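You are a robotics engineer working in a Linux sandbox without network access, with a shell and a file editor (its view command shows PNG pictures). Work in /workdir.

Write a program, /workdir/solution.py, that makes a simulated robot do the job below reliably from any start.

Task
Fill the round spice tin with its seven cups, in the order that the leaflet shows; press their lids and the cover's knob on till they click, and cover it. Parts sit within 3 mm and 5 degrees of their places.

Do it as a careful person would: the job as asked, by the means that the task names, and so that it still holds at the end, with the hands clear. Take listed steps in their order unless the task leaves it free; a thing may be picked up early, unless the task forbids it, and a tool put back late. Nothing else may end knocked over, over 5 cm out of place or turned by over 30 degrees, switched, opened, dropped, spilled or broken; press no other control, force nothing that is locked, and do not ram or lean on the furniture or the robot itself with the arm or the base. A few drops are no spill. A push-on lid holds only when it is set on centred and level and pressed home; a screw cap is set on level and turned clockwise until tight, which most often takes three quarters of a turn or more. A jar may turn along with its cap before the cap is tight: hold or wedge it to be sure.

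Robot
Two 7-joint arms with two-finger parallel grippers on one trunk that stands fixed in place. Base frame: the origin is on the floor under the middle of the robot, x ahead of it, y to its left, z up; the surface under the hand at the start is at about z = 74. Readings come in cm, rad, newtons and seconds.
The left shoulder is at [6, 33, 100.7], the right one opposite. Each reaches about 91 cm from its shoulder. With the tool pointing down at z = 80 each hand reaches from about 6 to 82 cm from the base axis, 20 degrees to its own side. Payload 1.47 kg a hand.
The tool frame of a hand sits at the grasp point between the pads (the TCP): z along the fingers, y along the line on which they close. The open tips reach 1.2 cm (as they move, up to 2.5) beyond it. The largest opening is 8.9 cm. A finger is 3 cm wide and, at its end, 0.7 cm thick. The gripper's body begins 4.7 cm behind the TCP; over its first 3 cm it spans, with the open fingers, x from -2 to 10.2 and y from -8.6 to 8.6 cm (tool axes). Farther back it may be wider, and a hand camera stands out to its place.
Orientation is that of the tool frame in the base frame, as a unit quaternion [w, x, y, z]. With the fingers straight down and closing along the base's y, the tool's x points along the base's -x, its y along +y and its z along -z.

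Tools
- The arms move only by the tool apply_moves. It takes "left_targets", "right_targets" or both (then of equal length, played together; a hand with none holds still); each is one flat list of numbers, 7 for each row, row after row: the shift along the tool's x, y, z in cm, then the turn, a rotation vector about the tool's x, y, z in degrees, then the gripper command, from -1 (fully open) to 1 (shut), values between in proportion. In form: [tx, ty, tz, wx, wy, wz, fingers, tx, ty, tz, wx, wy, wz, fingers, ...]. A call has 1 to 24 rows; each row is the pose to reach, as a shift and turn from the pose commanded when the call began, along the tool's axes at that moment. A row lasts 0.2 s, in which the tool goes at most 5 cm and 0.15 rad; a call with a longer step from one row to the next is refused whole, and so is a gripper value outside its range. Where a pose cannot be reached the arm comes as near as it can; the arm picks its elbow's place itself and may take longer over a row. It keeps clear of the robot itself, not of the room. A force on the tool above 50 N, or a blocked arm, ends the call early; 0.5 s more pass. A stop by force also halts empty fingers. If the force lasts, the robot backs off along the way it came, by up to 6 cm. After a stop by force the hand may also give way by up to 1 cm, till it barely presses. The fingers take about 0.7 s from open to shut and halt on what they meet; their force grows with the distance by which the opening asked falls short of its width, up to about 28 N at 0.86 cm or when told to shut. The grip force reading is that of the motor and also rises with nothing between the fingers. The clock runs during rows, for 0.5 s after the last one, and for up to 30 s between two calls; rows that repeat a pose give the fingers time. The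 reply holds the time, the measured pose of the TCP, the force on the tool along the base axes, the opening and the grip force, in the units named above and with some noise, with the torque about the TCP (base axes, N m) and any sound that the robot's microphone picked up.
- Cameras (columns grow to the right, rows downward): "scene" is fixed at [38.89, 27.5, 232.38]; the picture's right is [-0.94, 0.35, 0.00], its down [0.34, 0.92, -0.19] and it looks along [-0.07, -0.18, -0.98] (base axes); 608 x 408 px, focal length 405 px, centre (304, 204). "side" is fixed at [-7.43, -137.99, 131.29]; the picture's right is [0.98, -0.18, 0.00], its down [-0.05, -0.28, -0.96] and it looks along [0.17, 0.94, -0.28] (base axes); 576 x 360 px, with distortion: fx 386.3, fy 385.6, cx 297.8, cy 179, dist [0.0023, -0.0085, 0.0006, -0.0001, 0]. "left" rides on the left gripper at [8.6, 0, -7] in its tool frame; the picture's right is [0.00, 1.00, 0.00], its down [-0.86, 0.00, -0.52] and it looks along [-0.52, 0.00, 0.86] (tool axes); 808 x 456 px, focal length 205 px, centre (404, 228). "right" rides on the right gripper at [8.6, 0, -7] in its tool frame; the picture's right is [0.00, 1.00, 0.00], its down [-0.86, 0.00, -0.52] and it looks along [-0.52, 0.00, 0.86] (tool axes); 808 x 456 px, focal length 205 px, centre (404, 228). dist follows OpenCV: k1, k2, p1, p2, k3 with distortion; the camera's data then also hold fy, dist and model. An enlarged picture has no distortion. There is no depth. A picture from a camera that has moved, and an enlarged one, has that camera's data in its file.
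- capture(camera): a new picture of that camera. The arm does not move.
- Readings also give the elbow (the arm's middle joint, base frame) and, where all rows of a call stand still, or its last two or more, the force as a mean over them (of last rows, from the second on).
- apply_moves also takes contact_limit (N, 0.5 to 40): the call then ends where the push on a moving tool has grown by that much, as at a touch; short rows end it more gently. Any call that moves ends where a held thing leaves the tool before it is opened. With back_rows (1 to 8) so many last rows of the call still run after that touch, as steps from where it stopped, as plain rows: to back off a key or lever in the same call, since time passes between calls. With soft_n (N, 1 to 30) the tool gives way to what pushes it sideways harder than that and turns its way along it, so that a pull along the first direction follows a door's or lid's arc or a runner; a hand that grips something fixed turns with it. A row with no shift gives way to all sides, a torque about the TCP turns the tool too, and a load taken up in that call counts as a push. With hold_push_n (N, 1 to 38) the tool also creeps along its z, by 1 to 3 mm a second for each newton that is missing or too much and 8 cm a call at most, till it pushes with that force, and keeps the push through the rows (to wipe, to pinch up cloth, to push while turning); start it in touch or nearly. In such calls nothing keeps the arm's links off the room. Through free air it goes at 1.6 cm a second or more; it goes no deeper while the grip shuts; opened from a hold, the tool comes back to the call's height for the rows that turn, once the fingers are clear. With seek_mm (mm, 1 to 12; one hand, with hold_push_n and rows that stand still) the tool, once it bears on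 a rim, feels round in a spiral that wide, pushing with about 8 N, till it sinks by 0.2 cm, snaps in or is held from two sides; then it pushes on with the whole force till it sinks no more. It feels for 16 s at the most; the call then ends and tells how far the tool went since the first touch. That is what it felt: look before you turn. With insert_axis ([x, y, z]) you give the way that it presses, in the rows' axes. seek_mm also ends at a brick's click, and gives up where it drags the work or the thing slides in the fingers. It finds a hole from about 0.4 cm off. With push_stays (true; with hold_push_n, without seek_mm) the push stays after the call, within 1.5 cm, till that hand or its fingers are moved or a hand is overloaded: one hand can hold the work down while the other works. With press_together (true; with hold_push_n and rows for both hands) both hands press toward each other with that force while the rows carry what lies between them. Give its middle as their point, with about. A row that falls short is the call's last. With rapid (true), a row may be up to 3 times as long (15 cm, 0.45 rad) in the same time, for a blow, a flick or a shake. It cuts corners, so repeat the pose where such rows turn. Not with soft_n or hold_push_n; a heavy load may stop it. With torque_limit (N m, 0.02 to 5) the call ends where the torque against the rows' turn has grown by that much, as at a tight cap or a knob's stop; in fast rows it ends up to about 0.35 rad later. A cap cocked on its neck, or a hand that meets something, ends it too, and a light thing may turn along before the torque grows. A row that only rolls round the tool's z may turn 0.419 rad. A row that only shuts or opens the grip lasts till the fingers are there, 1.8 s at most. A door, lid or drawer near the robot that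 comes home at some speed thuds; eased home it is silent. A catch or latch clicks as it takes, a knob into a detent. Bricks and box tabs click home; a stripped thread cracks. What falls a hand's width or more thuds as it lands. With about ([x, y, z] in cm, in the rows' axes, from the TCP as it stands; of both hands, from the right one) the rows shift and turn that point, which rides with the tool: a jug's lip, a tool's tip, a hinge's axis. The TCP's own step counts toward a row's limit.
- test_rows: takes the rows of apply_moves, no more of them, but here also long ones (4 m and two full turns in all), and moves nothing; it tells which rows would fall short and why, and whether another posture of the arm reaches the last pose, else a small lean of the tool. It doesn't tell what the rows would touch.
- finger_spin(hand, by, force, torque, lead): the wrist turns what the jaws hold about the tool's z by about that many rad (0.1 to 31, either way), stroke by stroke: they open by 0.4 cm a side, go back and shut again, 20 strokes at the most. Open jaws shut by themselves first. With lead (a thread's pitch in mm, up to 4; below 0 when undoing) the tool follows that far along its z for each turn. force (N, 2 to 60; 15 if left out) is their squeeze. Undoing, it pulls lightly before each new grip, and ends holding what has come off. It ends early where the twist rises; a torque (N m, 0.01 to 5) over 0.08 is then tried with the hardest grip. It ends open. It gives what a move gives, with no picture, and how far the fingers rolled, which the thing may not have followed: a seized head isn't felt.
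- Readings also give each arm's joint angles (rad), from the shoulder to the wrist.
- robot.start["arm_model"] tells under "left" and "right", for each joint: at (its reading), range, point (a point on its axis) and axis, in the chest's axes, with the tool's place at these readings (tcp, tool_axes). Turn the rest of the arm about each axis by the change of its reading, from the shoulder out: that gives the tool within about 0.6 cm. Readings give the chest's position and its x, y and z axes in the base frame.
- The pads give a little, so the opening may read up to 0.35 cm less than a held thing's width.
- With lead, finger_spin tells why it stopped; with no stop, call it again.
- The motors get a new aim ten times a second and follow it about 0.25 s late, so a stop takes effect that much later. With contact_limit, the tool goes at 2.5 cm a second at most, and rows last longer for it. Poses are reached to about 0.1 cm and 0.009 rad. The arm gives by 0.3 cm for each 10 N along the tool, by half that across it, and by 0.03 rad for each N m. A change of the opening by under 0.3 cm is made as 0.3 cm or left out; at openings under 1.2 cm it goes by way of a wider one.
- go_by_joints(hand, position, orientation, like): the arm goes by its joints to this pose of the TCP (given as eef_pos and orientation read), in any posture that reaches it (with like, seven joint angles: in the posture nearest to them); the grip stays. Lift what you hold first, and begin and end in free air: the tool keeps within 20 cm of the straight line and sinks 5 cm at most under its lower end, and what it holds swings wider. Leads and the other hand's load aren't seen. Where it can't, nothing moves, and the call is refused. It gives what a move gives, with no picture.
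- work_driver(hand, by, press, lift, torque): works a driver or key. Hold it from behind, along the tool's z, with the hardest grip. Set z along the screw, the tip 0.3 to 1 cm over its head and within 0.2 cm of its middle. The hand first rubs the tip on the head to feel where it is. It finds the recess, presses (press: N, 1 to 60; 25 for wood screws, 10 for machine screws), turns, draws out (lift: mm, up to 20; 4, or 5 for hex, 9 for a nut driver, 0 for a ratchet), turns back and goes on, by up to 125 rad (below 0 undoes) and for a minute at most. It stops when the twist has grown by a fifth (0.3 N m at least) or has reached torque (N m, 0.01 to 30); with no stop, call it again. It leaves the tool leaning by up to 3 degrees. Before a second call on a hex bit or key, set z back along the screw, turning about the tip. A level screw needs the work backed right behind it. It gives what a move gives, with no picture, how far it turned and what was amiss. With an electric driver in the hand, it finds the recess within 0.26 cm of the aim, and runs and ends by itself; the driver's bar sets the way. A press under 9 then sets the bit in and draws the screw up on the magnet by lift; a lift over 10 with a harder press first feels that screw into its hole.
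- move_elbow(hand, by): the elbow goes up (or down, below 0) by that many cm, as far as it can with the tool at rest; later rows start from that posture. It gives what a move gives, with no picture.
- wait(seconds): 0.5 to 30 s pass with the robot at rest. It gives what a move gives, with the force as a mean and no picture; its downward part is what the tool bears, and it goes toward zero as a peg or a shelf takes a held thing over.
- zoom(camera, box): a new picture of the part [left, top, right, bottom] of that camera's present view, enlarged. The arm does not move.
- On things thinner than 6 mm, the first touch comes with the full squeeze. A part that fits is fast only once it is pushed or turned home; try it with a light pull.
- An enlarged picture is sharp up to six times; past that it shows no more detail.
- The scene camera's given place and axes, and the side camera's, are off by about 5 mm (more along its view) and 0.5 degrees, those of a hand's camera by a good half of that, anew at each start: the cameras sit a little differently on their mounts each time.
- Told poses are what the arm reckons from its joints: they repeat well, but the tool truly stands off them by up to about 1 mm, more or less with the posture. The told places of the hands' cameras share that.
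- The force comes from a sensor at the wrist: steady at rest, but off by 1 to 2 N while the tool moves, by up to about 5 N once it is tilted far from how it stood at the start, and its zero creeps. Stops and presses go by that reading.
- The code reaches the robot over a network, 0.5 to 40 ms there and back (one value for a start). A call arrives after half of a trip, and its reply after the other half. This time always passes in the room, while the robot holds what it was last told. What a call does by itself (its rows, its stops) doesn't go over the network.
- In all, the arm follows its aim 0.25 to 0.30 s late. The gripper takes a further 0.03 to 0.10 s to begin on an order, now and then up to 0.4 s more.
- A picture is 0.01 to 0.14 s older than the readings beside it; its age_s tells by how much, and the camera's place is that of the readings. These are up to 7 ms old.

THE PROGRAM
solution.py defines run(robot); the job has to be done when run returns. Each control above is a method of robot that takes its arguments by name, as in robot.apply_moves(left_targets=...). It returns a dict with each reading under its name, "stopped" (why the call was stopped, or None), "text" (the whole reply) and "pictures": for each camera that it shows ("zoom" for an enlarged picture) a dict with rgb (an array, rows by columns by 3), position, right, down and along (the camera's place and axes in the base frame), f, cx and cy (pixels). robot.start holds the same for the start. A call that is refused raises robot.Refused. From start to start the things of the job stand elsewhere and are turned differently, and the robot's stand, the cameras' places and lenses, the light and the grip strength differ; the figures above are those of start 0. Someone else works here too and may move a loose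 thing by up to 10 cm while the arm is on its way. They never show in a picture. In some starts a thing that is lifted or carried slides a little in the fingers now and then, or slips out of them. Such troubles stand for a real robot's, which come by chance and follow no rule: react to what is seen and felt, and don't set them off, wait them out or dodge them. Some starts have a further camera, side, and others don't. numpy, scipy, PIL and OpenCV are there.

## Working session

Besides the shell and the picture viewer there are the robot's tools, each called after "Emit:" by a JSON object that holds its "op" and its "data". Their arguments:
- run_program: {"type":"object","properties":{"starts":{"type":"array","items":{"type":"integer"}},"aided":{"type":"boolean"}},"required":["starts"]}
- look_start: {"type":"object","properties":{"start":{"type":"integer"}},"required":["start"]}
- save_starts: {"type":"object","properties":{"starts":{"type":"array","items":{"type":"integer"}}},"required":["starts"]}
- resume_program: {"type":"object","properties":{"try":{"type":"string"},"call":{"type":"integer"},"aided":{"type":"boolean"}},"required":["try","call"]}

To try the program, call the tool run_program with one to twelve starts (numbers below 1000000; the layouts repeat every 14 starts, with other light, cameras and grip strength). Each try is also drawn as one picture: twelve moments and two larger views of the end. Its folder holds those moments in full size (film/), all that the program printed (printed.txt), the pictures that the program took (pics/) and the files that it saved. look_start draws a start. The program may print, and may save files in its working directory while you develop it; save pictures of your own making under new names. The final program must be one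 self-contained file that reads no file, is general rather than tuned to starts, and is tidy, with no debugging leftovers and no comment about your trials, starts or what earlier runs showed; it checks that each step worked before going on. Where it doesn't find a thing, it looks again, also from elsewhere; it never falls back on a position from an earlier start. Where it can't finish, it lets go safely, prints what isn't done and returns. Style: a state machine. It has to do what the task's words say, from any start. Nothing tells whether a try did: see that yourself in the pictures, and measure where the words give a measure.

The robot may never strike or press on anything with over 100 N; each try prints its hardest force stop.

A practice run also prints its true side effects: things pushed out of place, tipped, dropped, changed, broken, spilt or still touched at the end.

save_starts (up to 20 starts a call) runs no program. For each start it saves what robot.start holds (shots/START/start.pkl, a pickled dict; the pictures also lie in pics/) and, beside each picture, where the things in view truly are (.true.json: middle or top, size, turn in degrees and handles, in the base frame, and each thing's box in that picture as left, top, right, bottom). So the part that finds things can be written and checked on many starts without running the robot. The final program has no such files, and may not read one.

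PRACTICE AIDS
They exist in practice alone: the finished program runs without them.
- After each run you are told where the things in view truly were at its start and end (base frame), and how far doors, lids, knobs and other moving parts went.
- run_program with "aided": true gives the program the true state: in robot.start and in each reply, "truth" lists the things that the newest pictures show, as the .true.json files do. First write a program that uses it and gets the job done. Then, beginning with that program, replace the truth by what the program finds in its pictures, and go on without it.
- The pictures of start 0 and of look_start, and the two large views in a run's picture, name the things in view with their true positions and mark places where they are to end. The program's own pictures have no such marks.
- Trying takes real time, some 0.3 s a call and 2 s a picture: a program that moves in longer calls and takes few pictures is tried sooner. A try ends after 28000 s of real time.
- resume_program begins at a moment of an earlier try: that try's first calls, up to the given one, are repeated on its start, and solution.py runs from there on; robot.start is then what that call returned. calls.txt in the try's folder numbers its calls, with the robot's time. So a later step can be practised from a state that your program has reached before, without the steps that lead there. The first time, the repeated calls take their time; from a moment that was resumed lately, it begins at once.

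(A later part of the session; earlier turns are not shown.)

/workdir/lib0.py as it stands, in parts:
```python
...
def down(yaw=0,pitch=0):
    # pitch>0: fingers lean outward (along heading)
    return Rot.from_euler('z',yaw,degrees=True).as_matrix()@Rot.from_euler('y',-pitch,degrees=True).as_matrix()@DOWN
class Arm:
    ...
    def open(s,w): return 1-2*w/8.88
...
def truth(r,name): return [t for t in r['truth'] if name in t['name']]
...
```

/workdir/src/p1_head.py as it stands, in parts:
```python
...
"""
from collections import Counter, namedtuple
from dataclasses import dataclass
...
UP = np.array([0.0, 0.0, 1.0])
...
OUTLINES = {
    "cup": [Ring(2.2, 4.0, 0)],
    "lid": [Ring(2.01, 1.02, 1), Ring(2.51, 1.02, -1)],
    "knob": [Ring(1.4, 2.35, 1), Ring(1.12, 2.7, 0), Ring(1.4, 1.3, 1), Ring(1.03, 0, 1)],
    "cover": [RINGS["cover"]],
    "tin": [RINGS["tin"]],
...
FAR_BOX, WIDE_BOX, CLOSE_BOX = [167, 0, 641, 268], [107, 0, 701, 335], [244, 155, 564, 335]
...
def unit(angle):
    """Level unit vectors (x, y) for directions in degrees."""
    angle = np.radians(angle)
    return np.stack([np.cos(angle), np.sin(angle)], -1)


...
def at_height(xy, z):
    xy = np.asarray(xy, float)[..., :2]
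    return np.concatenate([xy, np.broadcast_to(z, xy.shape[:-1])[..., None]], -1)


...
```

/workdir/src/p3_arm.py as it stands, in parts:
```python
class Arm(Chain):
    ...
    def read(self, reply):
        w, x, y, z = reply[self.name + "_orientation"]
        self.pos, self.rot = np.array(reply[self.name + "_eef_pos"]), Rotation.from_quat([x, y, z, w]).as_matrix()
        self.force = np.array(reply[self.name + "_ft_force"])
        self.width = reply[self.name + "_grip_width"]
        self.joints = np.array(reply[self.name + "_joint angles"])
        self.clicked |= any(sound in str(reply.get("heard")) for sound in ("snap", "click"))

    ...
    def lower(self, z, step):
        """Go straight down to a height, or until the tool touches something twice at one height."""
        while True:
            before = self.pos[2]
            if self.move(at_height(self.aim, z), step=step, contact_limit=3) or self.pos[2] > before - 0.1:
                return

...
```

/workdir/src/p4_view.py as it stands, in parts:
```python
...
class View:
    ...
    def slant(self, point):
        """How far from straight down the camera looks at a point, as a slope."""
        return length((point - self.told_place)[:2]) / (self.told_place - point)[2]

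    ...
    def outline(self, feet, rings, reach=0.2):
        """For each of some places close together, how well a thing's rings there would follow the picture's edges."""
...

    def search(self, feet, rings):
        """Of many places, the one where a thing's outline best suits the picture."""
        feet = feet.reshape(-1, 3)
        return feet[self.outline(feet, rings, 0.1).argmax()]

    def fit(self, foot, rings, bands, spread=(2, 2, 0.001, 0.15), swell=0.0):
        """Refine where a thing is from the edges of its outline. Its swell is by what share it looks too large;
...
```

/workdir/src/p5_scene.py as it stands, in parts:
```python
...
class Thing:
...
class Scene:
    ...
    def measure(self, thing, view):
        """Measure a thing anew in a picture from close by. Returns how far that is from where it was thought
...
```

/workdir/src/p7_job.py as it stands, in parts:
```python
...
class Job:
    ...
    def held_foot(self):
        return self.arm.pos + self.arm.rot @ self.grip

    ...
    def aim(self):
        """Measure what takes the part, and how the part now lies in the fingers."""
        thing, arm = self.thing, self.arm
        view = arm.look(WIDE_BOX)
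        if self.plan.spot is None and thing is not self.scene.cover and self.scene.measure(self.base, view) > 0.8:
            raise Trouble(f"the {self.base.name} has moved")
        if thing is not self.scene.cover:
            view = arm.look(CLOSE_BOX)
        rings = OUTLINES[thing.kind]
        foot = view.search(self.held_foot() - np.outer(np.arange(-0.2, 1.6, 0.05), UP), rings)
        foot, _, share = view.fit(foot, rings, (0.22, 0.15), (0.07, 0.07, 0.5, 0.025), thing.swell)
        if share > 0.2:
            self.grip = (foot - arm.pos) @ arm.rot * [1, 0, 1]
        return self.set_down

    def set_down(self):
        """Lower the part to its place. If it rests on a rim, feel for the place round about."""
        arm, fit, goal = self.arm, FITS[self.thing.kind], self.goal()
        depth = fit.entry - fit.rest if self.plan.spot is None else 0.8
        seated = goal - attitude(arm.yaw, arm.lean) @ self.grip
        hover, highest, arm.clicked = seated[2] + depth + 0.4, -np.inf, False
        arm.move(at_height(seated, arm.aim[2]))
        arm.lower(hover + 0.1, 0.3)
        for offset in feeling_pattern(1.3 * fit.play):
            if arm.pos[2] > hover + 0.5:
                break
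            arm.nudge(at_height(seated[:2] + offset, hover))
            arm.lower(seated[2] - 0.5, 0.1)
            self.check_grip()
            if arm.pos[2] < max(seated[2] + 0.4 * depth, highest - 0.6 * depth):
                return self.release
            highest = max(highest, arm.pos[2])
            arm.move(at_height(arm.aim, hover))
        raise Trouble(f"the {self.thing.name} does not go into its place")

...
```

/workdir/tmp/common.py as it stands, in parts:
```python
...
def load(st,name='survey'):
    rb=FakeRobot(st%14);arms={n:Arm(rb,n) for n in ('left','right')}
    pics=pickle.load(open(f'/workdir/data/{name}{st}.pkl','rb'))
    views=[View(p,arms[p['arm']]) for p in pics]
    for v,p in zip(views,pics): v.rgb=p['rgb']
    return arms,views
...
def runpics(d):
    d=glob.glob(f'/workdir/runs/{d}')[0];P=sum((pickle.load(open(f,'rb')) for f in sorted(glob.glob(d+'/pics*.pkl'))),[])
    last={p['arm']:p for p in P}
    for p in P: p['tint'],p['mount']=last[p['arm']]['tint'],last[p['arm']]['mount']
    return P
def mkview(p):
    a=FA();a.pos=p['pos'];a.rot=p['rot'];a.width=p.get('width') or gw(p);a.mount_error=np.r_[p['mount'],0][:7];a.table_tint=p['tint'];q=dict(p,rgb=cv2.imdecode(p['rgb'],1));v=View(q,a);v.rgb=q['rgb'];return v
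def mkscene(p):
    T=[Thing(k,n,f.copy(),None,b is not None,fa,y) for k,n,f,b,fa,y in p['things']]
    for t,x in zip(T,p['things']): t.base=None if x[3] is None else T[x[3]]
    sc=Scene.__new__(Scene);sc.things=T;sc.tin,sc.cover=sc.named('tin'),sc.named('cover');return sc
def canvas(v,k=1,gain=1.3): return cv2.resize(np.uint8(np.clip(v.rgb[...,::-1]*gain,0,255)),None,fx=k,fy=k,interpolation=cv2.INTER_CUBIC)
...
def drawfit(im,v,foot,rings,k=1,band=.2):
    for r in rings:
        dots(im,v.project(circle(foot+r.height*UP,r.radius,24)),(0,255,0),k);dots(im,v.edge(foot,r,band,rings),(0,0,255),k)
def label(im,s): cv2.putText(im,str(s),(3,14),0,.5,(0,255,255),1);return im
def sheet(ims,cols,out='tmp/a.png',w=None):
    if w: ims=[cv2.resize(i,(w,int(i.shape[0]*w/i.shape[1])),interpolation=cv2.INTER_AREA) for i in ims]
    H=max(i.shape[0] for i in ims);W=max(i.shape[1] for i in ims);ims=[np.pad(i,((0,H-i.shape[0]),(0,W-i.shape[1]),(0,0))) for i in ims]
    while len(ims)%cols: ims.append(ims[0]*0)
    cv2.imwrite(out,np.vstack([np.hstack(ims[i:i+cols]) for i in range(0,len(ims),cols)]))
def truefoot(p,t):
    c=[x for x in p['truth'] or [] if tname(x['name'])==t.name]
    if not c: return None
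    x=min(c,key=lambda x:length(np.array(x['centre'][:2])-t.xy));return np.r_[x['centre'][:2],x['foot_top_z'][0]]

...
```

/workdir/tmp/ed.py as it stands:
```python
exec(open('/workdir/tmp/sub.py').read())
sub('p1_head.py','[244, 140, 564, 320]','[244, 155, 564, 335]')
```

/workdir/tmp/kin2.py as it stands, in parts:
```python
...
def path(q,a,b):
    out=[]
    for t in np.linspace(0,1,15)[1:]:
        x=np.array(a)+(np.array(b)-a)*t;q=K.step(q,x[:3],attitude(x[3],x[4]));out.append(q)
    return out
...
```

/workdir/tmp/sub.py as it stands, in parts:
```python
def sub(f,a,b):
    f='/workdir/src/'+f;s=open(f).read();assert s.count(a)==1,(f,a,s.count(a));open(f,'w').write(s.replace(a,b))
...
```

```bash
cd /workdir && grep -n "^61[0-9] \|^62[0-9] \|^63[0-9] \|^64[0-2] " runs/022_start2/log.txt | cut -c1-220; python3 - <<'E'
exec(open('/workdir/tmp/common.py').read())
P=runpics('022_start2')
for p in P:
    if 605<p['call']<860 and p['truth'] and p['state']!='survey':
        for t in p['truth']:
            if 'knob' in t['name']: print(p['call'],p['state'],p['lean'],{k:v for k,v in t.items() if k not in('name','box')}, None if p['grip'] is None else p['pos']+p['rot']@p['grip'])
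E
ls shots/0 shots/0/*/; python3 -c "
import pickle;T=pickle.load(open('/workdir/data/truth.pkl','rb'));print(type(T));k=list(T)[0];print(k,str(T[k])[:600])"
```

```text
896:610 913.6 go_by r [52.95, -33.22, 96.64] f [-0.9, 0.6, -0.3] tq [-0.12, -0.14, -0.04] w 1.91 q [-1.1 -0.5  1.   2.4  0.9  0.7 -0.9]   
897:611 915.6 go_by r [69.67, -33.51, 90.44] f [-1.1, 0.2, -0.3] tq [-0.07, -0.17, -0.04] w 1.91 q [-2.3 -0.6  2.1  2.   1.7  0.6 -1.6]   
898:612 916.9 go_by r [80.09, -33.72, 86.51] f [-1.0, 0.5, -0.4] tq [-0.08, -0.17, -0.08] w 1.91 q [-2.7 -0.8  2.4  1.6  2.   0.7 -1.8]   
899:613 zoom right [107, 0, 701, 335]
902:614 919.1 apply r [87.41, -30.62, 86.54] f [-1.0, 0.5, -0.5] tq [-0.07, -0.17, -0.07] w 4.21 q    
903:615 924.0 apply r [87.43, -30.62, 80.01] f [-1.1, 0.6, -0.2] tq [-0.09, -0.14, -0.09] w 4.21 q    
904:616 zoom right [244, 155, 564, 335]
906:617 924.9 apply r [87.56, -30.62, 80.03] f [-1.0, 0.6, -0.2] tq [-0.08, -0.14, -0.09] w 4.21 q    
907:618 929.6 apply r [87.54, -30.63, 77.03] f [-1.1, 0.6, -0.3] tq [-0.09, -0.14, -0.1] w 4.21 q    
908:619 zoom right [244, 155, 564, 335]
910:620 930.5 apply r [87.47, -30.52, 77.08] f [-1.1, 0.6, -0.2] tq [-0.09, -0.15, -0.09] w 4.21 q    
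912:621 931.4 apply r [87.47, -30.52, 77.09] f [-1.2, 0.6, -0.2] tq [-0.08, -0.17, -0.09] w 2.75 q    
913:622 933.0 apply r [87.38, -30.54, 86.61] f [-1.1, 0.6, -0.7] tq [-0.09, -0.16, -0.1] w 2.75 q    
915:623 934.2 go_by r [80.43, -30.84, 86.59] f [-1.1, 0.5, -0.7] tq [-0.09, -0.19, -0.09] w 2.75 q [-2.6 -0.9  2.4  1.6  2.   0.7 -1.8]   
916:624 935.7 go_by r [62.14, 19.73, 86.54] f [-1.0, 0.5, -0.3] tq [-0.09, -0.11, -0.11] w 2.73 q [-2.  -0.9  2.6  1.4  1.9  0.6 -1.8]   
918:625 zoom right [107, 0, 701, 335]
920:626 zoom right [244, 155, 564, 335]
923:627 937.5 apply r [65.59, 27.03, 86.57] f [-1.0, 0.4, -0.4] tq [-0.07, -0.12, -0.12] w 2.73 q    
924:628 940.5 apply r [65.57, 27.04, 83.12] f [-0.8, 0.4, -0.2] tq [-0.09, -0.09, -0.1] w 2.73 q    
925:629 943.4 apply r [65.57, 27.01, 79.57] f [-0.7, 0.4, -0.2] tq [-0.08, -0.1, -0.08] w 2.73 q    
927:630 944.2 apply r [65.55, 27.09, 79.48] f [-0.9, 0.0, 0.1] tq [-0.08, -0.14, -0.12] w 2.73 q    
928:631 947.0 apply r [65.55, 27.11, 78.82] f [-1.0, 0.5, 0.7] tq [-0.1, -0.12, -0.12] w 2.73 q  stopped in row 12 (right hand): the force on the tool changed by as much as  
929:632 948.4 apply r [65.55, 27.12, 78.82] f [-1.1, 0.5, 0.8] tq [-0.11, -0.12, -0.12] w 2.73 q  stopped in row 4 (right hand): the force on the tool changed by as much as   
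930:633 949.1 apply r [65.54, 27.05, 79.41] f [-0.8, 0.7, -0.3] tq [-0.11, -0.09, -0.11] w 2.73 q    
932:634 950.0 apply r [65.69, 27.07, 79.6] f [-1.3, 0.5, 0.4] tq [-0.08, -0.11, -0.12] w 2.73 q    
933:635 953.0 apply r [65.68, 27.08, 78.81] f [-1.1, 0.4, 1.0] tq [-0.09, -0.1, -0.11] w 2.73 q  stopped in row 12 (right hand): the force on the tool changed by as much as  
934:636 954.4 apply r [65.68, 27.09, 78.81] f [-1.0, 0.4, 1.0] tq [-0.09, -0.1, -0.12] w 2.73 q  stopped in row 5 (right hand): the force on the tool changed by as much as   
935:637 955.3 apply r [65.69, 26.99, 79.47] f [-0.8, 0.4, -0.1] tq [-0.1, -0.1, -0.12] w 2.73 q    
937:638 956.0 apply r [65.67, 27.22, 79.53] f [-1.0, 0.2, 0.2] tq [-0.09, -0.12, -0.12] w 2.73 q    
938:639 958.9 apply r [65.7, 27.17, 78.81] f [-0.8, 0.3, 0.7] tq [-0.07, -0.09, -0.09] w 2.73 q  stopped in row 12 (right hand): the force on the tool changed by as much as  
939:640 960.3 apply r [65.7, 27.17, 78.81] f [-0.9, 0.3, 0.7] tq [-0.07, -0.1, -0.1] w 2.73 q  stopped in row 5 (right hand): the force on the tool changed by as much as   
940:641 961.0 apply r [65.6, 27.24, 79.43] f [-1.0, 0.5, -0.4] tq [-0.08, -0.12, -0.11] w 2.73 q    
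942:642 961.8 apply r [65.5, 27.17, 79.49] f [-0.9, 0.5, -0.1] tq [-0.09, -0.13, -0.14] w 2.73 q    
606 check 0.0 {'centre': [89.3, -29.8, 75.4], 'size': [2.8, 2.8, 2.7], 'yaw': -98.0, 'tilt': 0, 'foot_top_z': [74.0, 76.7]} None
613 look 55.0 {'centre': [89.3, -29.8, 75.4], 'size': [2.8, 2.8, 2.7], 'yaw': -98.0, 'tilt': 0, 'foot_top_z': [74.0, 76.7]} None
616 approach 55.0 {'centre': [89.3, -29.8, 75.4], 'size': [2.8, 2.8, 2.7], 'yaw': -98.0, 'tilt': 0, 'foot_top_z': [74.0, 76.7]} None
619 approach 55.0 {'centre': [89.3, -29.8, 75.4], 'size': [2.8, 2.8, 2.7], 'yaw': -98.0, 'tilt': 0, 'foot_top_z': [74.0, 76.7]} None
625 aim 55.0 {'centre': [62.9, 21.6, 84.5], 'size': [2.8, 2.8, 2.7], 'yaw': -57.0, 'tilt': 1, 'foot_top_z': [83.1, 85.9]} [62.82 21.37 83.45]
626 aim 55.0 {'centre': [62.9, 21.6, 84.5], 'size': [2.8, 2.8, 2.7], 'yaw': -57.0, 'tilt': 1, 'foot_top_z': [83.1, 85.9]} [62.82 21.37 83.45]
836 look 55.0 {'centre': [89.3, -29.7, 75.4], 'size': [2.8, 2.8, 2.7], 'yaw': -100.0, 'tilt': 0, 'foot_top_z': [74.0, 76.7]} None
839 approach 55.0 {'centre': [89.3, -29.7, 75.4], 'size': [2.8, 2.8, 2.7], 'yaw': -100.0, 'tilt': 0, 'foot_top_z': [74.0, 76.7]} None
842 approach 55.0 {'centre': [89.3, -29.7, 75.4], 'size': [2.8, 2.8, 2.7], 'yaw': -100.0, 'tilt': 0, 'foot_top_z': [74.0, 76.7]} None
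848 aim 55.0 {'centre': [63.2, 21.2, 84.7], 'size': [2.8, 2.8, 2.7], 'yaw': -57.0, 'tilt': 0, 'foot_top_z': [83.4, 86.1]} [63.15 21.09 83.51]
849 aim 55.0 {'centre': [63.2, 21.2, 84.8], 'size': [2.8, 2.8, 2.7], 'yaw': -57.0, 'tilt': 0, 'foot_top_z': [83.4, 86.1]} [63.15 21.09 83.51]
858 check 55.0 {'centre': [66.7, 28.7, 76.8], 'size': [2.8, 2.8, 2.7], 'yaw': -57.0, 'tilt': 0, 'foot_top_z': [75.4, 78.1]} None
shots/0:
pics
start.pkl

shots/0/pics/:
000_left.json
000_left.png
000_left.true.json
000_right.json
000_right.png
000_right.true.json
000_scene.json
000_scene.png
000_scene.true.json
000_side.json
000_side.png
000_side.true.json
<class 'dict'>
0 [('turmeric cup', (49.8, 9.3, 76.0)), ('chilli powder cup', (79.5, -31.6, 76.0)), ('urad dal cup', (47.4, -14.9, 76.0)), ('mustard seed cup', (48.1, -7.6, 76.0)), ('masoor dal cup', (61.7, -30.0, 76.0)), ('cardamom cup', (34.7, -10.8, 76.0)), ('cumin cup', (48.3, 0.2, 76.0)), ('big steel cover', (71.0, 25.7, 75.2)), ('window cup lid', (53.9, 17.6, 75.0)), ('window cup lid', (41.6, 15.5, 75.0)), ('window cup lid', (53.8, 30.5, 75.0)), ('window cup lid', (91.5, -23.9, 75.0)), ('window cup lid', (63.1, -22.3, 75.0)), ('window cup lid', (71.2, -23.0, 75.0)), ('window cup lid', (62.6, -11.9, 75.0))
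```

```bash
cd /workdir && cat > tmp/k2.py <<'E'
exec(open('/workdir/tmp/common.py').read())
for d in sorted(glob.glob('/workdir/runs/01[5-9]*start*')+glob.glob('/workdir/runs/02[0-2]*start*')):
    d=os.path.basename(d)
    try: P=runpics(d)
    except Exception as e: continue
    for i,p in enumerate(P):
        if p['state']!='aim' or abs(p['lean'])<15: continue
        sc=mkscene(p);t=sc.things[p['thing']]
        if t.kind!='cover' and p['box']==WIDE_BOX: continue
        v=mkview(p);held=p['pos']+p['rot']@p['grip'];rings=OUTLINES[t.kind]
        q=[x for x in P[:i] if x['state'] in('approach','grasp')][-1];s2=mkscene(q);t2=s2.things[q['thing']]
        try: s2.measure(t2,mkview(q))
        except Trouble: pass
        f0=v.search(held-np.outer(np.arange(-0.2,1.6,0.05),UP),rings)
        out=[];u=unit(p['yaw'])
        loc=lambda f:np.r_[(f-held)[:2]@u,(f-held)[2]]
        for k in (0,0.3):
            s=0.07+k*abs(np.sin(np.radians(p['lean'])))
            f,sw,share=v.fit(f0,rings,(0.22,0.15),(s,s,0.5,0.025),t2.swell);out.append(loc(f))
        tf=truefoot(p,Thing(t.kind,t.name,held))
        print(d,p['call'],t.kind,p['lean'],round(v.slant(held),2),round(share,2),loc(f0),*out,None if tf is None else loc(tf))
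E
python3 tmp/k2.py
```

```text
019_start3 1060 knob 40.0 0.05 1.19 [ 0.   -0.75] [-0.   -0.42] [-0.   -0.42] [ 0.02 -0.13]
019_start9 193 cup 18.0 0.38 0.67 [ 0.   -0.25] [-0.   -0.11] [-0.   -0.12] [ 0.11 -0.08]
019_start9 773 lid 18.0 0.45 0.74 [ 0.   -1.05] [ 0.02 -1.18] [ 0.04 -1.12] [ 0.06 -0.02]
020_start200 223 cup -25.0 1.61 0.67 [ 0.   -0.05] [ 0.01 -0.03] [ 0.07 -0.01] None
020_start200 470 lid 18.0 0.46 0.75 [ 0.   -0.05] [0.01 0.02] [0.03 0.06] None
020_start201 150 cup 18.0 0.38 0.39 [0.   0.05] [-0.01  0.08] [-0.04  0.03] None
020_start201 514 lid -18.0 1.33 1.11 [0.   0.05] [-0.    0.03] [-0.    0.03] None
020_start201 554 knob -18.0 1.53 1.82 [ 0.   -0.05] [-0.11 -0.1 ] [-0.17 -0.13] None
020_start202 360 lid -18.0 1.34 1.15 [0.   0.05] [0.   0.03] [0.01 0.04] None
020_start202 630 knob 40.0 0.05 1.38 [ 0.   -0.75] [ 0.02 -0.24] [ 0.02 -0.23] None
020_start203 283 lid 32.0 0.22 0.5 [ 0.   -0.05] [0.01 0.  ] [0.01 0.03] None
020_start203 592 knob 32.0 0.18 1.53 [ 0.   -0.15] [-0.01 -0.02] [-0.02 -0.04] None
020_start204 630 knob 25.0 0.3 1.29 [0.  0.1] [0.02 0.09] [0.07 0.35] None
020_start206 135 cup 25.0 0.27 0.44 [ 0.   -0.25] [-0.02 -0.02] [-0.04 -0.07] None
020_start206 219 cup 18.0 0.39 0.33 [ 0.   -0.15] [-0.02  0.05] [-0.05 -0.  ] None
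020_start207 342 lid 32.0 0.22 0.36 [ 0.  -0.1] [ 0.03 -0.24] [ 0.06 -0.18] None
020_start207 487 lid 18.0 0.46 0.69 [ 0.   -0.15] [ 0.01 -0.02] [0.03 0.02] None
020_start207 623 knob 40.0 0.04 1.15 [ 0.  -0.1] [-0.    0.02] [-0.    0.04] None
020_start208 517 lid 40.0 0.1 0.43 [0.  0.2] [0.03 0.09] [0.03 0.12] None
020_start208 566 lid 40.0 0.1 0.33 [0. 0.] [ 0.06 -0.13] [ 0.08 -0.03] None
020_start208 610 knob 25.0 0.29 1.29 [ 0.   -0.05] [ 0.02 -0.02] [0.05 0.04] None
020_start209 55 cup 18.0 0.39 0.53 [ 0.   -0.45] [ 0.   -0.16] [-0.01 -0.17] None
020_start209 456 lid 25.0 0.34 0.67 [ 0.  -0.1] [0.04 0.06] [0.14 0.25] None
020_start209 539 lid -25.0 1.68 0.97 [ 0.   -0.05] [ 0.01 -0.06] [ 0.04 -0.04] None
020_start210 194 cup 32.0 0.17 0.68 [ 0.  -0.3] [-0.   -0.08] [-0.01 -0.09] None
020_start210 697 lid 40.0 0.11 0.31 [0.  0.2] [0.03 0.03] [0.03 0.07] None
020_start210 745 knob 40.0 0.04 1.24 [ 0.  -0.1] [-0.    0.02] [-0.   -0.03] None
020_start211 212 cup 32.0 0.17 0.61 [0.  0.1] [-0.07 -0.04] [-0.1  -0.21] None
020_start211 617 knob 40.0 0.04 1.29 [ 0.   -0.25] [-0.05 -0.07] [-0.05 -0.1 ] None
022_start2 146 cup 55.0 0.17 0.65 [ 0.  -0.1] [0.03 0.07] [ 0.05 -0.02] [ 0.27 -0.06]
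022_start2 626 knob 55.0 0.17 1.18 [0.  0.1] [-0.03  0.35] [-0.06  0.45] [ 0.24 -0.35]
022_start2 849 knob 55.0 0.17 1.31 [0.  0.1] [-0.03 -0.  ] [-0.05  0.09] [ 0.12 -0.11]
022_start200 228 cup -25.0 1.62 0.62 [ 0.   -0.05] [ 0.02 -0.06] [ 0.13 -0.03] [ 0.04 -0.05]
022_start200 436 lid 18.0 0.46 0.76 [ 0.   -0.15] [ 0.01 -0.1 ] [ 0.02 -0.08] [ 0.05 -0.06]
022_start200 583 lid 55.0 0.14 0.33 [ 0.  -0.1] [-0.06 -0.23] [-0.09 -0.07] [-0.12 -0.04]
```

```bash
cd /workdir && cat > tmp/k3.py <<'E'
exec(open('/workdir/tmp/common.py').read())
ims=[]
for d,c in (('019_start9',773),('019_start3',1060),('022_start2',626),('020_start207',121),('020_start207',342),('020_start202',630)):
    P=runpics(d);i=[p['call'] for p in P].index(c);p=P[i]
    sc=mkscene(p);t=sc.things[p['thing']]
    v=mkview(p);held=p['pos']+p['rot']@p['grip'];rings=OUTLINES[t.kind]
    q=[x for x in P[:i] if x['state'] in('approach','grasp')][-1];s2=mkscene(q);t2=s2.things[q['thing']]
    s2.measure(t2,mkview(q))
    zs=np.arange(-0.2,1.6,0.05);print(d,c,t2.swell,v.outline(held-np.outer(zs,UP),rings,0.1))
    f0=v.search(held-np.outer(zs,UP),rings)
    f,sw,share=v.fit(f0,rings,(0.22,0.15),(.07,.07,0.5,0.025),t2.swell);print(f-held,sw,share)
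    f1,sw,share=v.fit(held,rings,(0.22,0.15),(.07,.07,0.5,0.025),t2.swell);print(f1-held,sw,share)
    im=canvas(v);drawfit(im,v,f,rings);ims.append(label(im,(d,c)))
sheet(ims,2)
E
python3 tmp/k3.py; grep -A22 "^773 " runs/019_start9/log.txt | cut -c1-200
```

```text
019_start9 773 0.0028578758183821253 [0.28 0.31 0.32 0.33 0.34 0.35 0.35 0.3  0.23 0.2  0.19 0.18 0.17 0.17 0.16 0.17 0.18 0.18 0.18 0.19 0.21 0.24 0.28 0.32 0.37 0.38 0.38 0.36 0.35 0.34 0.34 0.32 0.29 0.25 0.23 0.22]
[-0.03  0.06 -1.18] 0.005135552012270211 0.7638888888888888
[-0.03  0.02  0.04] -0.012298550221484223 0.5138888888888888
019_start3 1060 0.00535444900068944 [1.11 1.11 1.11 1.11 1.11 1.1  1.12 1.11 1.11 1.12 1.12 1.13 1.14 1.16 1.18 1.2  1.22 1.23 1.23 1.24 1.24 1.22 1.22 1.2  1.14 1.07 1.03 0.98 0.96 0.94 0.9  0.86 0.83 0.79 0.74 0.71]
[-0.01  0.   -0.42] 0.014046206477328831 1.1944444444444444
[-0.01  0.01 -0.21] -0.001678053720825145 1.1388888888888888
022_start2 626 -0.0074449894037833765 [1.48 1.56 1.58 1.57 1.54 1.49 1.46 1.47 1.49 1.49 1.49 1.49 1.49 1.49 1.47 1.44 1.37 1.31 1.27 1.22 1.17 1.16 1.12 1.09 1.07 1.05 1.   0.96 0.93 0.92 0.9  0.9  0.9  0.89 0.88 0.89]
[-0.01 -0.03  0.35] -0.0028750775923002264 1.1805555555555556
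[-0.01 -0.01 -0.07] -0.016443787841201304 1.2361111111111112
020_start207 121 -0.012514864608423455 [0.24 0.26 0.24 0.25 0.29 0.29 0.29 0.28 0.23 0.22 0.22 0.22 0.21 0.22 0.24 0.23 0.21 0.22 0.23 0.22 0.21 0.21 0.23 0.25 0.26 0.25 0.25 0.27 0.26 0.28 0.28 0.29 0.3  0.32 0.32 0.31]
[ 0.03 -0.02 -1.62] 0.014473582701111373 0.3472222222222222
[-0.06 -0.07 -0.  ] -0.007618347376214888 0.3888888888888889
020_start207 342 0.015487685842934381 [0.25 0.27 0.28 0.29 0.31 0.32 0.32 0.3  0.29 0.29 0.29 0.29 0.29 0.28 0.27 0.25 0.25 0.25 0.25 0.23 0.25 0.25 0.25 0.23 0.23 0.23 0.24 0.24 0.25 0.25 0.27 0.27 0.27 0.27 0.27 0.25]
[-0.02 -0.06 -0.24] 0.020795718733658104 0.3611111111111111
[-0.01 -0.06 -0.19] 0.020314243300445612 0.3611111111111111
020_start202 630 -0.0018496672543359652 [1.16 1.16 1.16 1.16 1.17 1.17 1.17 1.18 1.18 1.19 1.21 1.23 1.24 1.25 1.28 1.28 1.3  1.3  1.3  1.31 1.29 1.28 1.25 1.22 1.15 1.06 1.01 0.94 0.89 0.83 0.75 0.68 0.64 0.6  0.55 0.5 ]
[ 0.02 -0.01 -0.24] 0.012904406804634444 1.375
[ 0.03 -0.01 -0.03] -0.003158349821290015 1.3472222222222223
773 zoom right [244, 140, 564, 320]
   fit aim lid share 0.76 swell 0.011 slant 0.42 [64.03 14.49 82.25]
== set_down lid [ 80.82 -19.75  74.  ]
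774 1129.0 apply r [66.73, 16.68, 87.34] f [-0.4, 0.0, 0.3] tq [0.0, -0.05, -0.01] w 1.25 q    
775 1131.9 apply r [66.74, 16.73, 84.01] f [0.0, 0.8, 0.3] tq [-0.13, 0.02, -0.04] w 1.25 q    
   probe [0. 0.]
776 1132.7 apply r [66.73, 16.72, 83.9] f [0.1, 0.3, 0.2] tq [-0.07, 0.03, -0.01] w 1.25 q    
777 1136.2 apply r [66.75, 16.73, 82.5] f [0.0, 0.1, 0.2] tq [-0.03, 0.03, 0.0] w 1.25 q    
== release lid [ 80.82 -19.75  74.  ]
778 1137.5 apply r [66.75, 16.73, 82.5] f [0.3, 0.3, 0.4] tq [-0.06, 0.06, 0.01] w 1.83 q    
779 1138.7 apply r [66.73, 16.66, 87.09] f [-0.1, 0.1, 0.1] tq [-0.01, -0.01, -0.01] w 1.83 q    
780 1140.5 apply r [63.97, 14.37, 87.39] f [-0.2, 0.1, 0.3] tq [-0.03, -0.02, -0.01] w 1.83 q    
== check lid [66.88 16.84 77.85]
781 zoom right [107, 0, 701, 335]
   fit check lid share 1.9 swell -0.047 slant 0.12 [67.   16.83 77.85]
== choose lid [67.   16.83 77.85]
== press lid [67.   16.83 77.85]
782 1142.5 go_by r [59.68, -2.68, 92.07] f [0.1, 0.2, -0.1] tq [-0.03, 0.01, 0.0] w 1.83 q [-1.8 -0.6  2.2  1.7  0.6  0.9 -0.4]   
783 1144.1 go_by r [51.63, -16.68, 96.67] f [-0.1, 0.5, -0.2] tq [-0.07, -0.03, -0.02] w 1.83 q [-1.2 -0.5  1.4  2.1  0.6  1.  -0.4]   
784 1145.6 go_by r [40.73, -27.04, 101.38] f [0.5, 0.0, 0.0] tq [-0.02, 0.1, -0.02] w 1.83 q [-0.7 -0.7  0.7  2.4  0.5  1.3 -0.4]   
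785 1146.9 go_by r [27.99, -32.98, 106.05] f [0.5, 0.1, -0.2] tq [-0.03, 0.1, 0.0] w 1.83 q [-1.  -1.1  0.5  2.4  0.4  1.8 -0.6]   
786 1148.2 go_by l [42.25, 29.45, 98.59] f [-0.6, 0.2, 0.7] tq [-0.04, -0.08, -0.01] w 4.02 q [-0.9 -0.6  0.8  2.3  0.4  1.3 -0.4]   
787 1149.9 go_by l [52.08, 25.39, 93.32] f [-0.5, -0.1, 0.4] tq [0.0, -0.08, 0.0] w 4.02 q [-1.5 -0.4  1.6  2.1  0.5  1.1 -0.4]   
```

View /workdir/tmp/a.png

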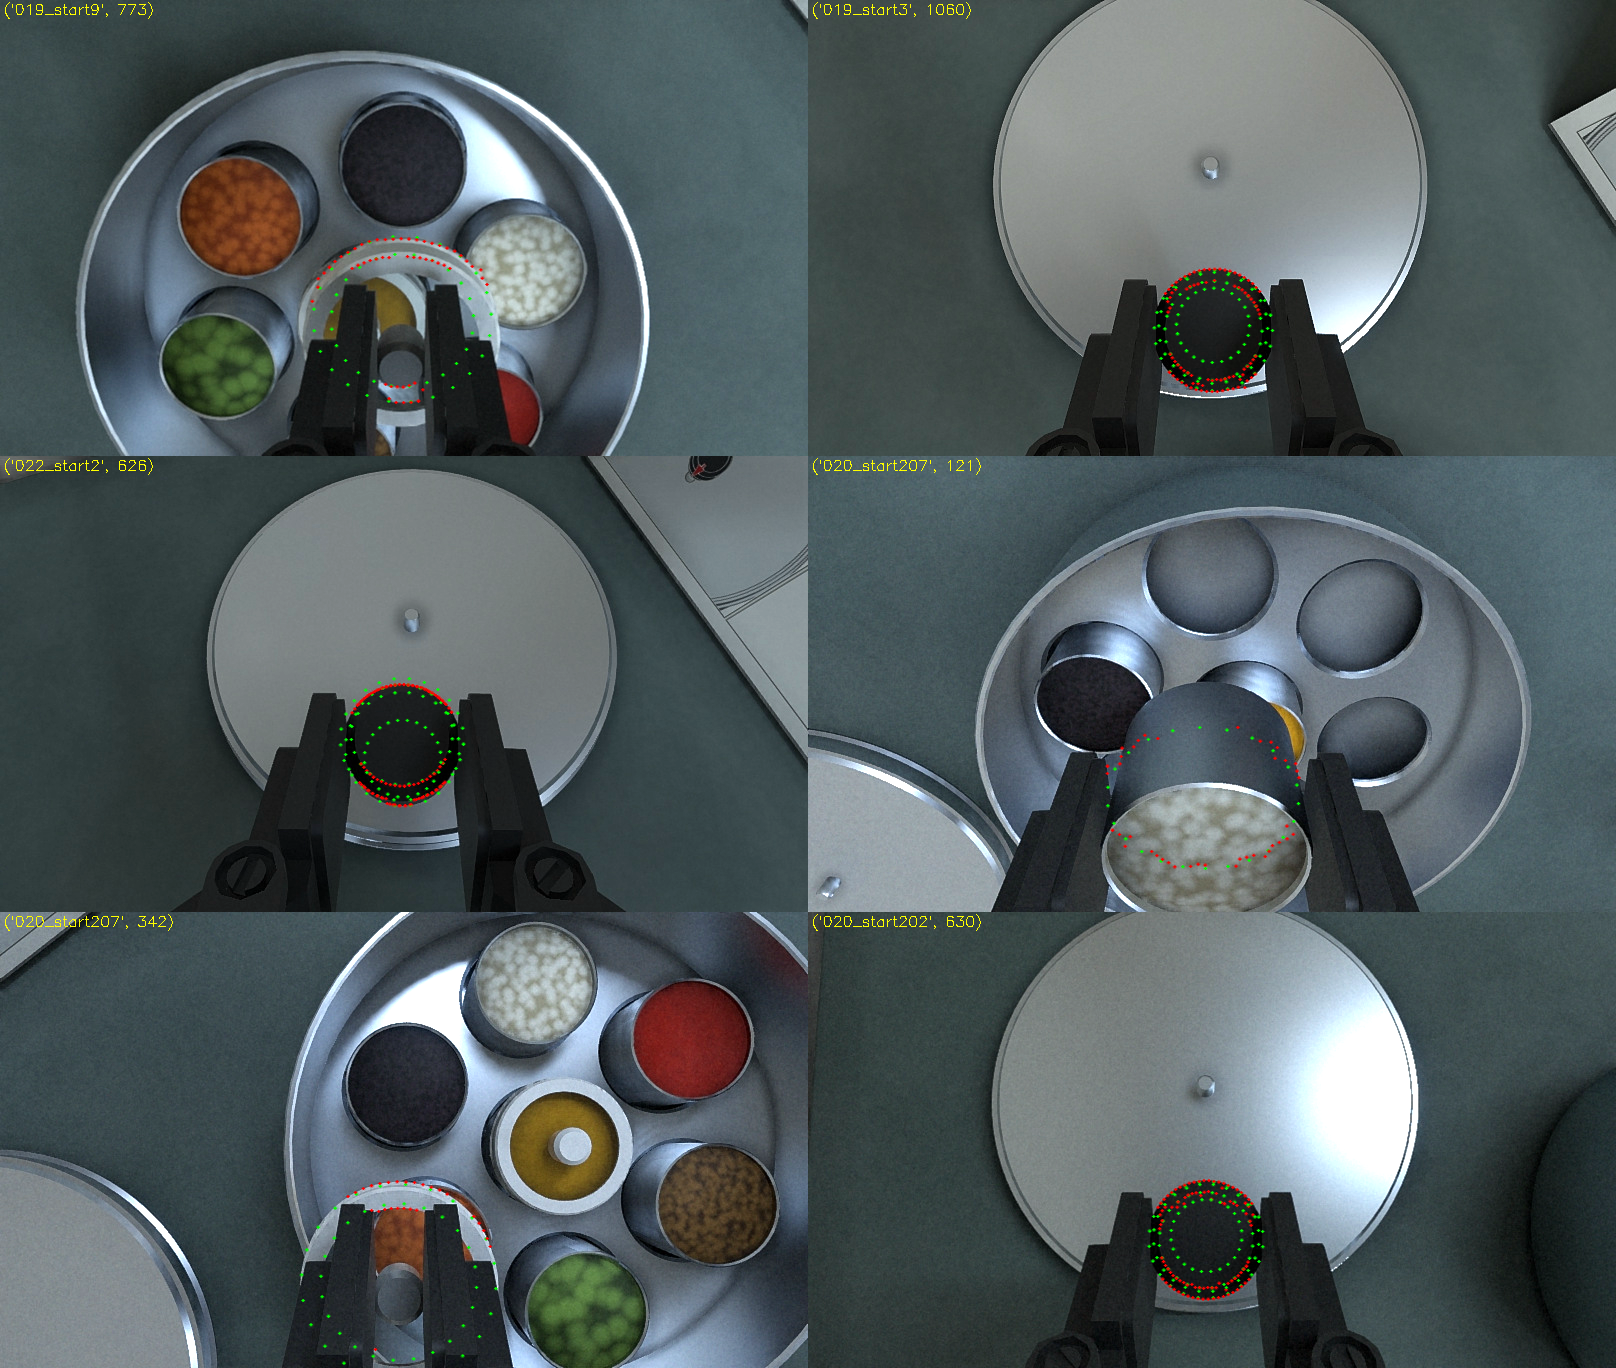

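```bash
cd /workdir && cat > tmp/k4.py <<'E'
exec(open('/workdir/tmp/common.py').read())
C=[]
for d in sorted(glob.glob('/workdir/runs/0[12]*start*')):
    d=os.path.basename(d)
    try: P=runpics(d)
    except Exception as e: continue
    for i,p in enumerate(P):
        if p['state']!='aim' or p.get('grip') is None: continue
        try:
            sc=mkscene(p);t=sc.things[p['thing']]
            if t.kind!='cover' and p['box'][0]<200: continue
            q=[x for x in P[:i] if x['state'] in('approach','grasp')][-1];s2=mkscene(q);t2=s2.things[q['thing']]
            try: s2.measure(t2,mkview(q))
            except Trouble: pass
            held=p['pos']+p['rot']@p['grip'];tf=truefoot(p,Thing(t.kind,t.name,held))
        except Exception as e: print(d,repr(e));break
        C.append((d,p,t.kind,t2.swell,held,tf))
        if tf is not None and abs(tf-held).max()>0.2: print(d,p['call'],t.kind,p['lean'],tf-held)
print(len(C),sum(c[5] is not None for c in C))
pickle.dump(C,open('/workdir/data/inhand.pkl','wb'))
E
python3 tmp/k4.py
```

```text
012_start5 148 cup 0.0 [ 0.18 -0.26  0.03]
014_start0 58 knob 40.0 [ 0.31 -0.14 -0.01]
014_start3 54 knob 40.0 [0.28 0.36 0.04]
017_start3 266 cup 0.0 [ 0.08  0.08 -0.57]
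018_start9 131 cup 0.0 [-0.12 -0.22 -0.04]
018_start9 161 cup 0.0 [ 0.03  0.04 -0.99]
019_start3 203 cup 0.0 [ 0.09 -0.01 -0.59]
019_start3 494 lid 0.0 [-0.21 -0.06 -0.04]
019_start3 798 lid 0.0 [-0.22  0.05 -0.14]
019_start9 703 lid 0.0 [-0.22  0.09 -0.  ]
022_start2 146 cup 55.0 [ 0.15  0.23 -0.06]
022_start2 626 knob 55.0 [ 0.08  0.23 -0.35]
316 119
```

```bash
cd /workdir && cat > tmp/k5.py <<'E'
exec(open('/workdir/tmp/common.py').read())
C=pickle.load(open('/workdir/data/inhand.pkl','rb'))
zs=np.arange(-0.2,1.6,0.05)
for d,p,kind,swell,held,tf in C:
    v=mkview(p);rings=OUTLINES[kind];out=[]
    s=v.outline(held-np.outer(zs,UP),rings,0.1)
    for pen in (0,0.15,0.3):
        f0=held-zs[(s*(1-pen*abs(zs))).argmax()]*UP
        f,sw,share=v.fit(f0,rings,(0.22,0.15),(.07,.07,0.5,0.025),swell);out.append(((f-held)[2],share))
    out=np.array(out)
    if abs(out[:,0]).max()>0.2 or tf is not None and abs(tf-held)[2]>.2:
        print(d,p['call'],kind,p['lean'],'s0 %.2f smax %.2f at %.2f'%(s[:8].max(),s.max(),zs[s.argmax()]),out.ravel(),None if tf is None else round((tf-held)[2],2))
E
python3 tmp/k5.py
```

```text
014_start0 58 knob 40.0 s0 0.65 smax 0.85 at 1.30 [-0.8   1.03 -0.8   1.03  0.69  1.  ] -0.01
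014_start3 54 knob 40.0 s0 0.52 smax 0.73 at 1.55 [-1.08  0.49 -0.05  0.51 -0.05  0.51] 0.04
017_start3 266 cup 0.0 s0 0.21 smax 0.54 at 0.55 [-0.54  0.64 -0.54  0.64 -0.54  0.64] -0.57
018_start9 161 cup 0.0 s0 0.19 smax 0.57 at 0.90 [-0.91  0.72 -0.91  0.72 -0.91  0.72] -0.99
019_start3 203 cup 0.0 s0 0.21 smax 0.58 at 0.55 [-0.61  0.62 -0.61  0.62 -0.61  0.62] -0.59
019_start3 1060 knob 40.0 s0 1.12 smax 1.24 at 0.75 [-0.42  1.19 -0.39  1.18 -0.21  1.14] -0.13
019_start9 773 lid 18.0 s0 0.35 smax 0.38 at 1.05 [-1.18  0.76  0.04  0.53  0.04  0.53] -0.02
020_start202 630 knob 40.0 s0 1.18 smax 1.31 at 0.75 [-0.24  1.38 -0.2   1.38 -0.03  1.35] None
020_start207 121 cup 0.0 s0 0.29 smax 0.32 at 1.45 [-1.62  0.35 -0.    0.39 -0.    0.39] None
020_start207 342 lid 32.0 s0 0.32 smax 0.32 at 0.10 [-0.24  0.36 -0.22  0.36 -0.22  0.36] None
022_start2 626 knob 55.0 s0 1.58 smax 1.58 at -0.10 [ 0.35  1.18 -0.06  1.25 -0.06  1.25] -0.35
022_start200 109 cup 12.0 s0 0.50 smax 0.55 at 0.25 [-0.2   0.58 -0.2   0.58 -0.2   0.58] 0.01
022_start200 583 lid 55.0 s0 0.17 smax 0.17 at 0.10 [-0.23  0.33 -0.23  0.33 -0.23  0.33] -0.04
```

```bash
cd /workdir && cp -r src src_v22 && python3 - <<'E'
exec(open('/workdir/tmp/sub.py').read())
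sub('p4_view.py','''    def search(self, feet, rings):
        """Of many places, the one where a thing's outline best suits the picture."""
        feet = feet.reshape(-1, 3)
        return feet[self.outline(feet, rings, 0.1).argmax()]
''','''    def search(self, feet, rings, likelihoods=1.0):
        """Of many places, the one where a thing's outline best suits the picture."""
        feet = feet.reshape(-1, 3)
        return feet[(likelihoods * self.outline(feet, rings, 0.1)).argmax()]
''')
sub('p7_job.py','''        rings = OUTLINES[thing.kind]
        foot = view.search(self.held_foot() - np.outer(np.arange(-0.2, 1.6, 0.05), UP), rings)
        foot, _, share = view.fit(foot, rings, (0.22, 0.15), (0.07, 0.07, 0.5, 0.025), thing.swell)
        if share > 0.2:
            self.grip = (foot - arm.pos) @ arm.rot * [1, 0, 1]
''','''        rings, grasped, slides = OUTLINES[thing.kind], self.held_foot(), np.arange(0, 1.6, 0.05)
        foot = view.search(grasped - np.outer(slides, UP), rings, 1 - 0.3 * slides)
        foot, _, share = view.fit(foot, rings, (0.22, 0.15), (0.07, 0.07, 0.5, 0.025), thing.swell)
        if share > 0.2:
            self.grip = (at_height(foot, min(foot[2], grasped[2])) - arm.pos) @ arm.rot * [1, 0, 1]
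''')
sub('p7_job.py','"""Measure what takes the part, and how the part now lies in the fingers."""','"""Measure what takes the part, and how the part now lies in the fingers: it may have slid down."""')
sub('p7_job.py','arm.lower(seated[2] - 0.5, 0.1)','arm.lower(seated[2] - 1.5, 0.1)')
E
awk 'length>120' src/*.py; python3 - <<'E'
import ast,re,glob
s=''.join(open(f).read() for f in sorted(glob.glob('/workdir/src/p*.py')));t=ast.parse(s)
names=set()
for n in ast.walk(t):
    if isinstance(n,(ast.FunctionDef,ast.ClassDef)): names.add(n.name)
    if isinstance(n,ast.Name) and isinstance(n.ctx,ast.Store): names.add(n.id)
    if isinstance(n,ast.Attribute) and isinstance(n.ctx,ast.Store): names.add(n.attr)
    if isinstance(n,ast.alias): names.add(n.asname or n.name)
    if isinstance(n,ast.arg): names.add(n.arg)
print([n for n in names if len(re.findall(r'\b'+n+r'\b',s))<2])
E
```

```text
['Counter']
```

```bash
cd /workdir && sed -i 's/from collections import Counter, namedtuple/from collections import namedtuple/' src/p1_head.py && cat src/p*.py > solution.py && python3 -c "import solution" && grep -n "^LEANS" solution.py && df -h /workdir | tail -1
```

```text
739:LEANS = np.array([-32, -25, -18, -12, -6, 0, 6, 12, 18, 25, 32, 40, 48, 55])
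/dev/vda        252G  4.3G   77G   6% /
```

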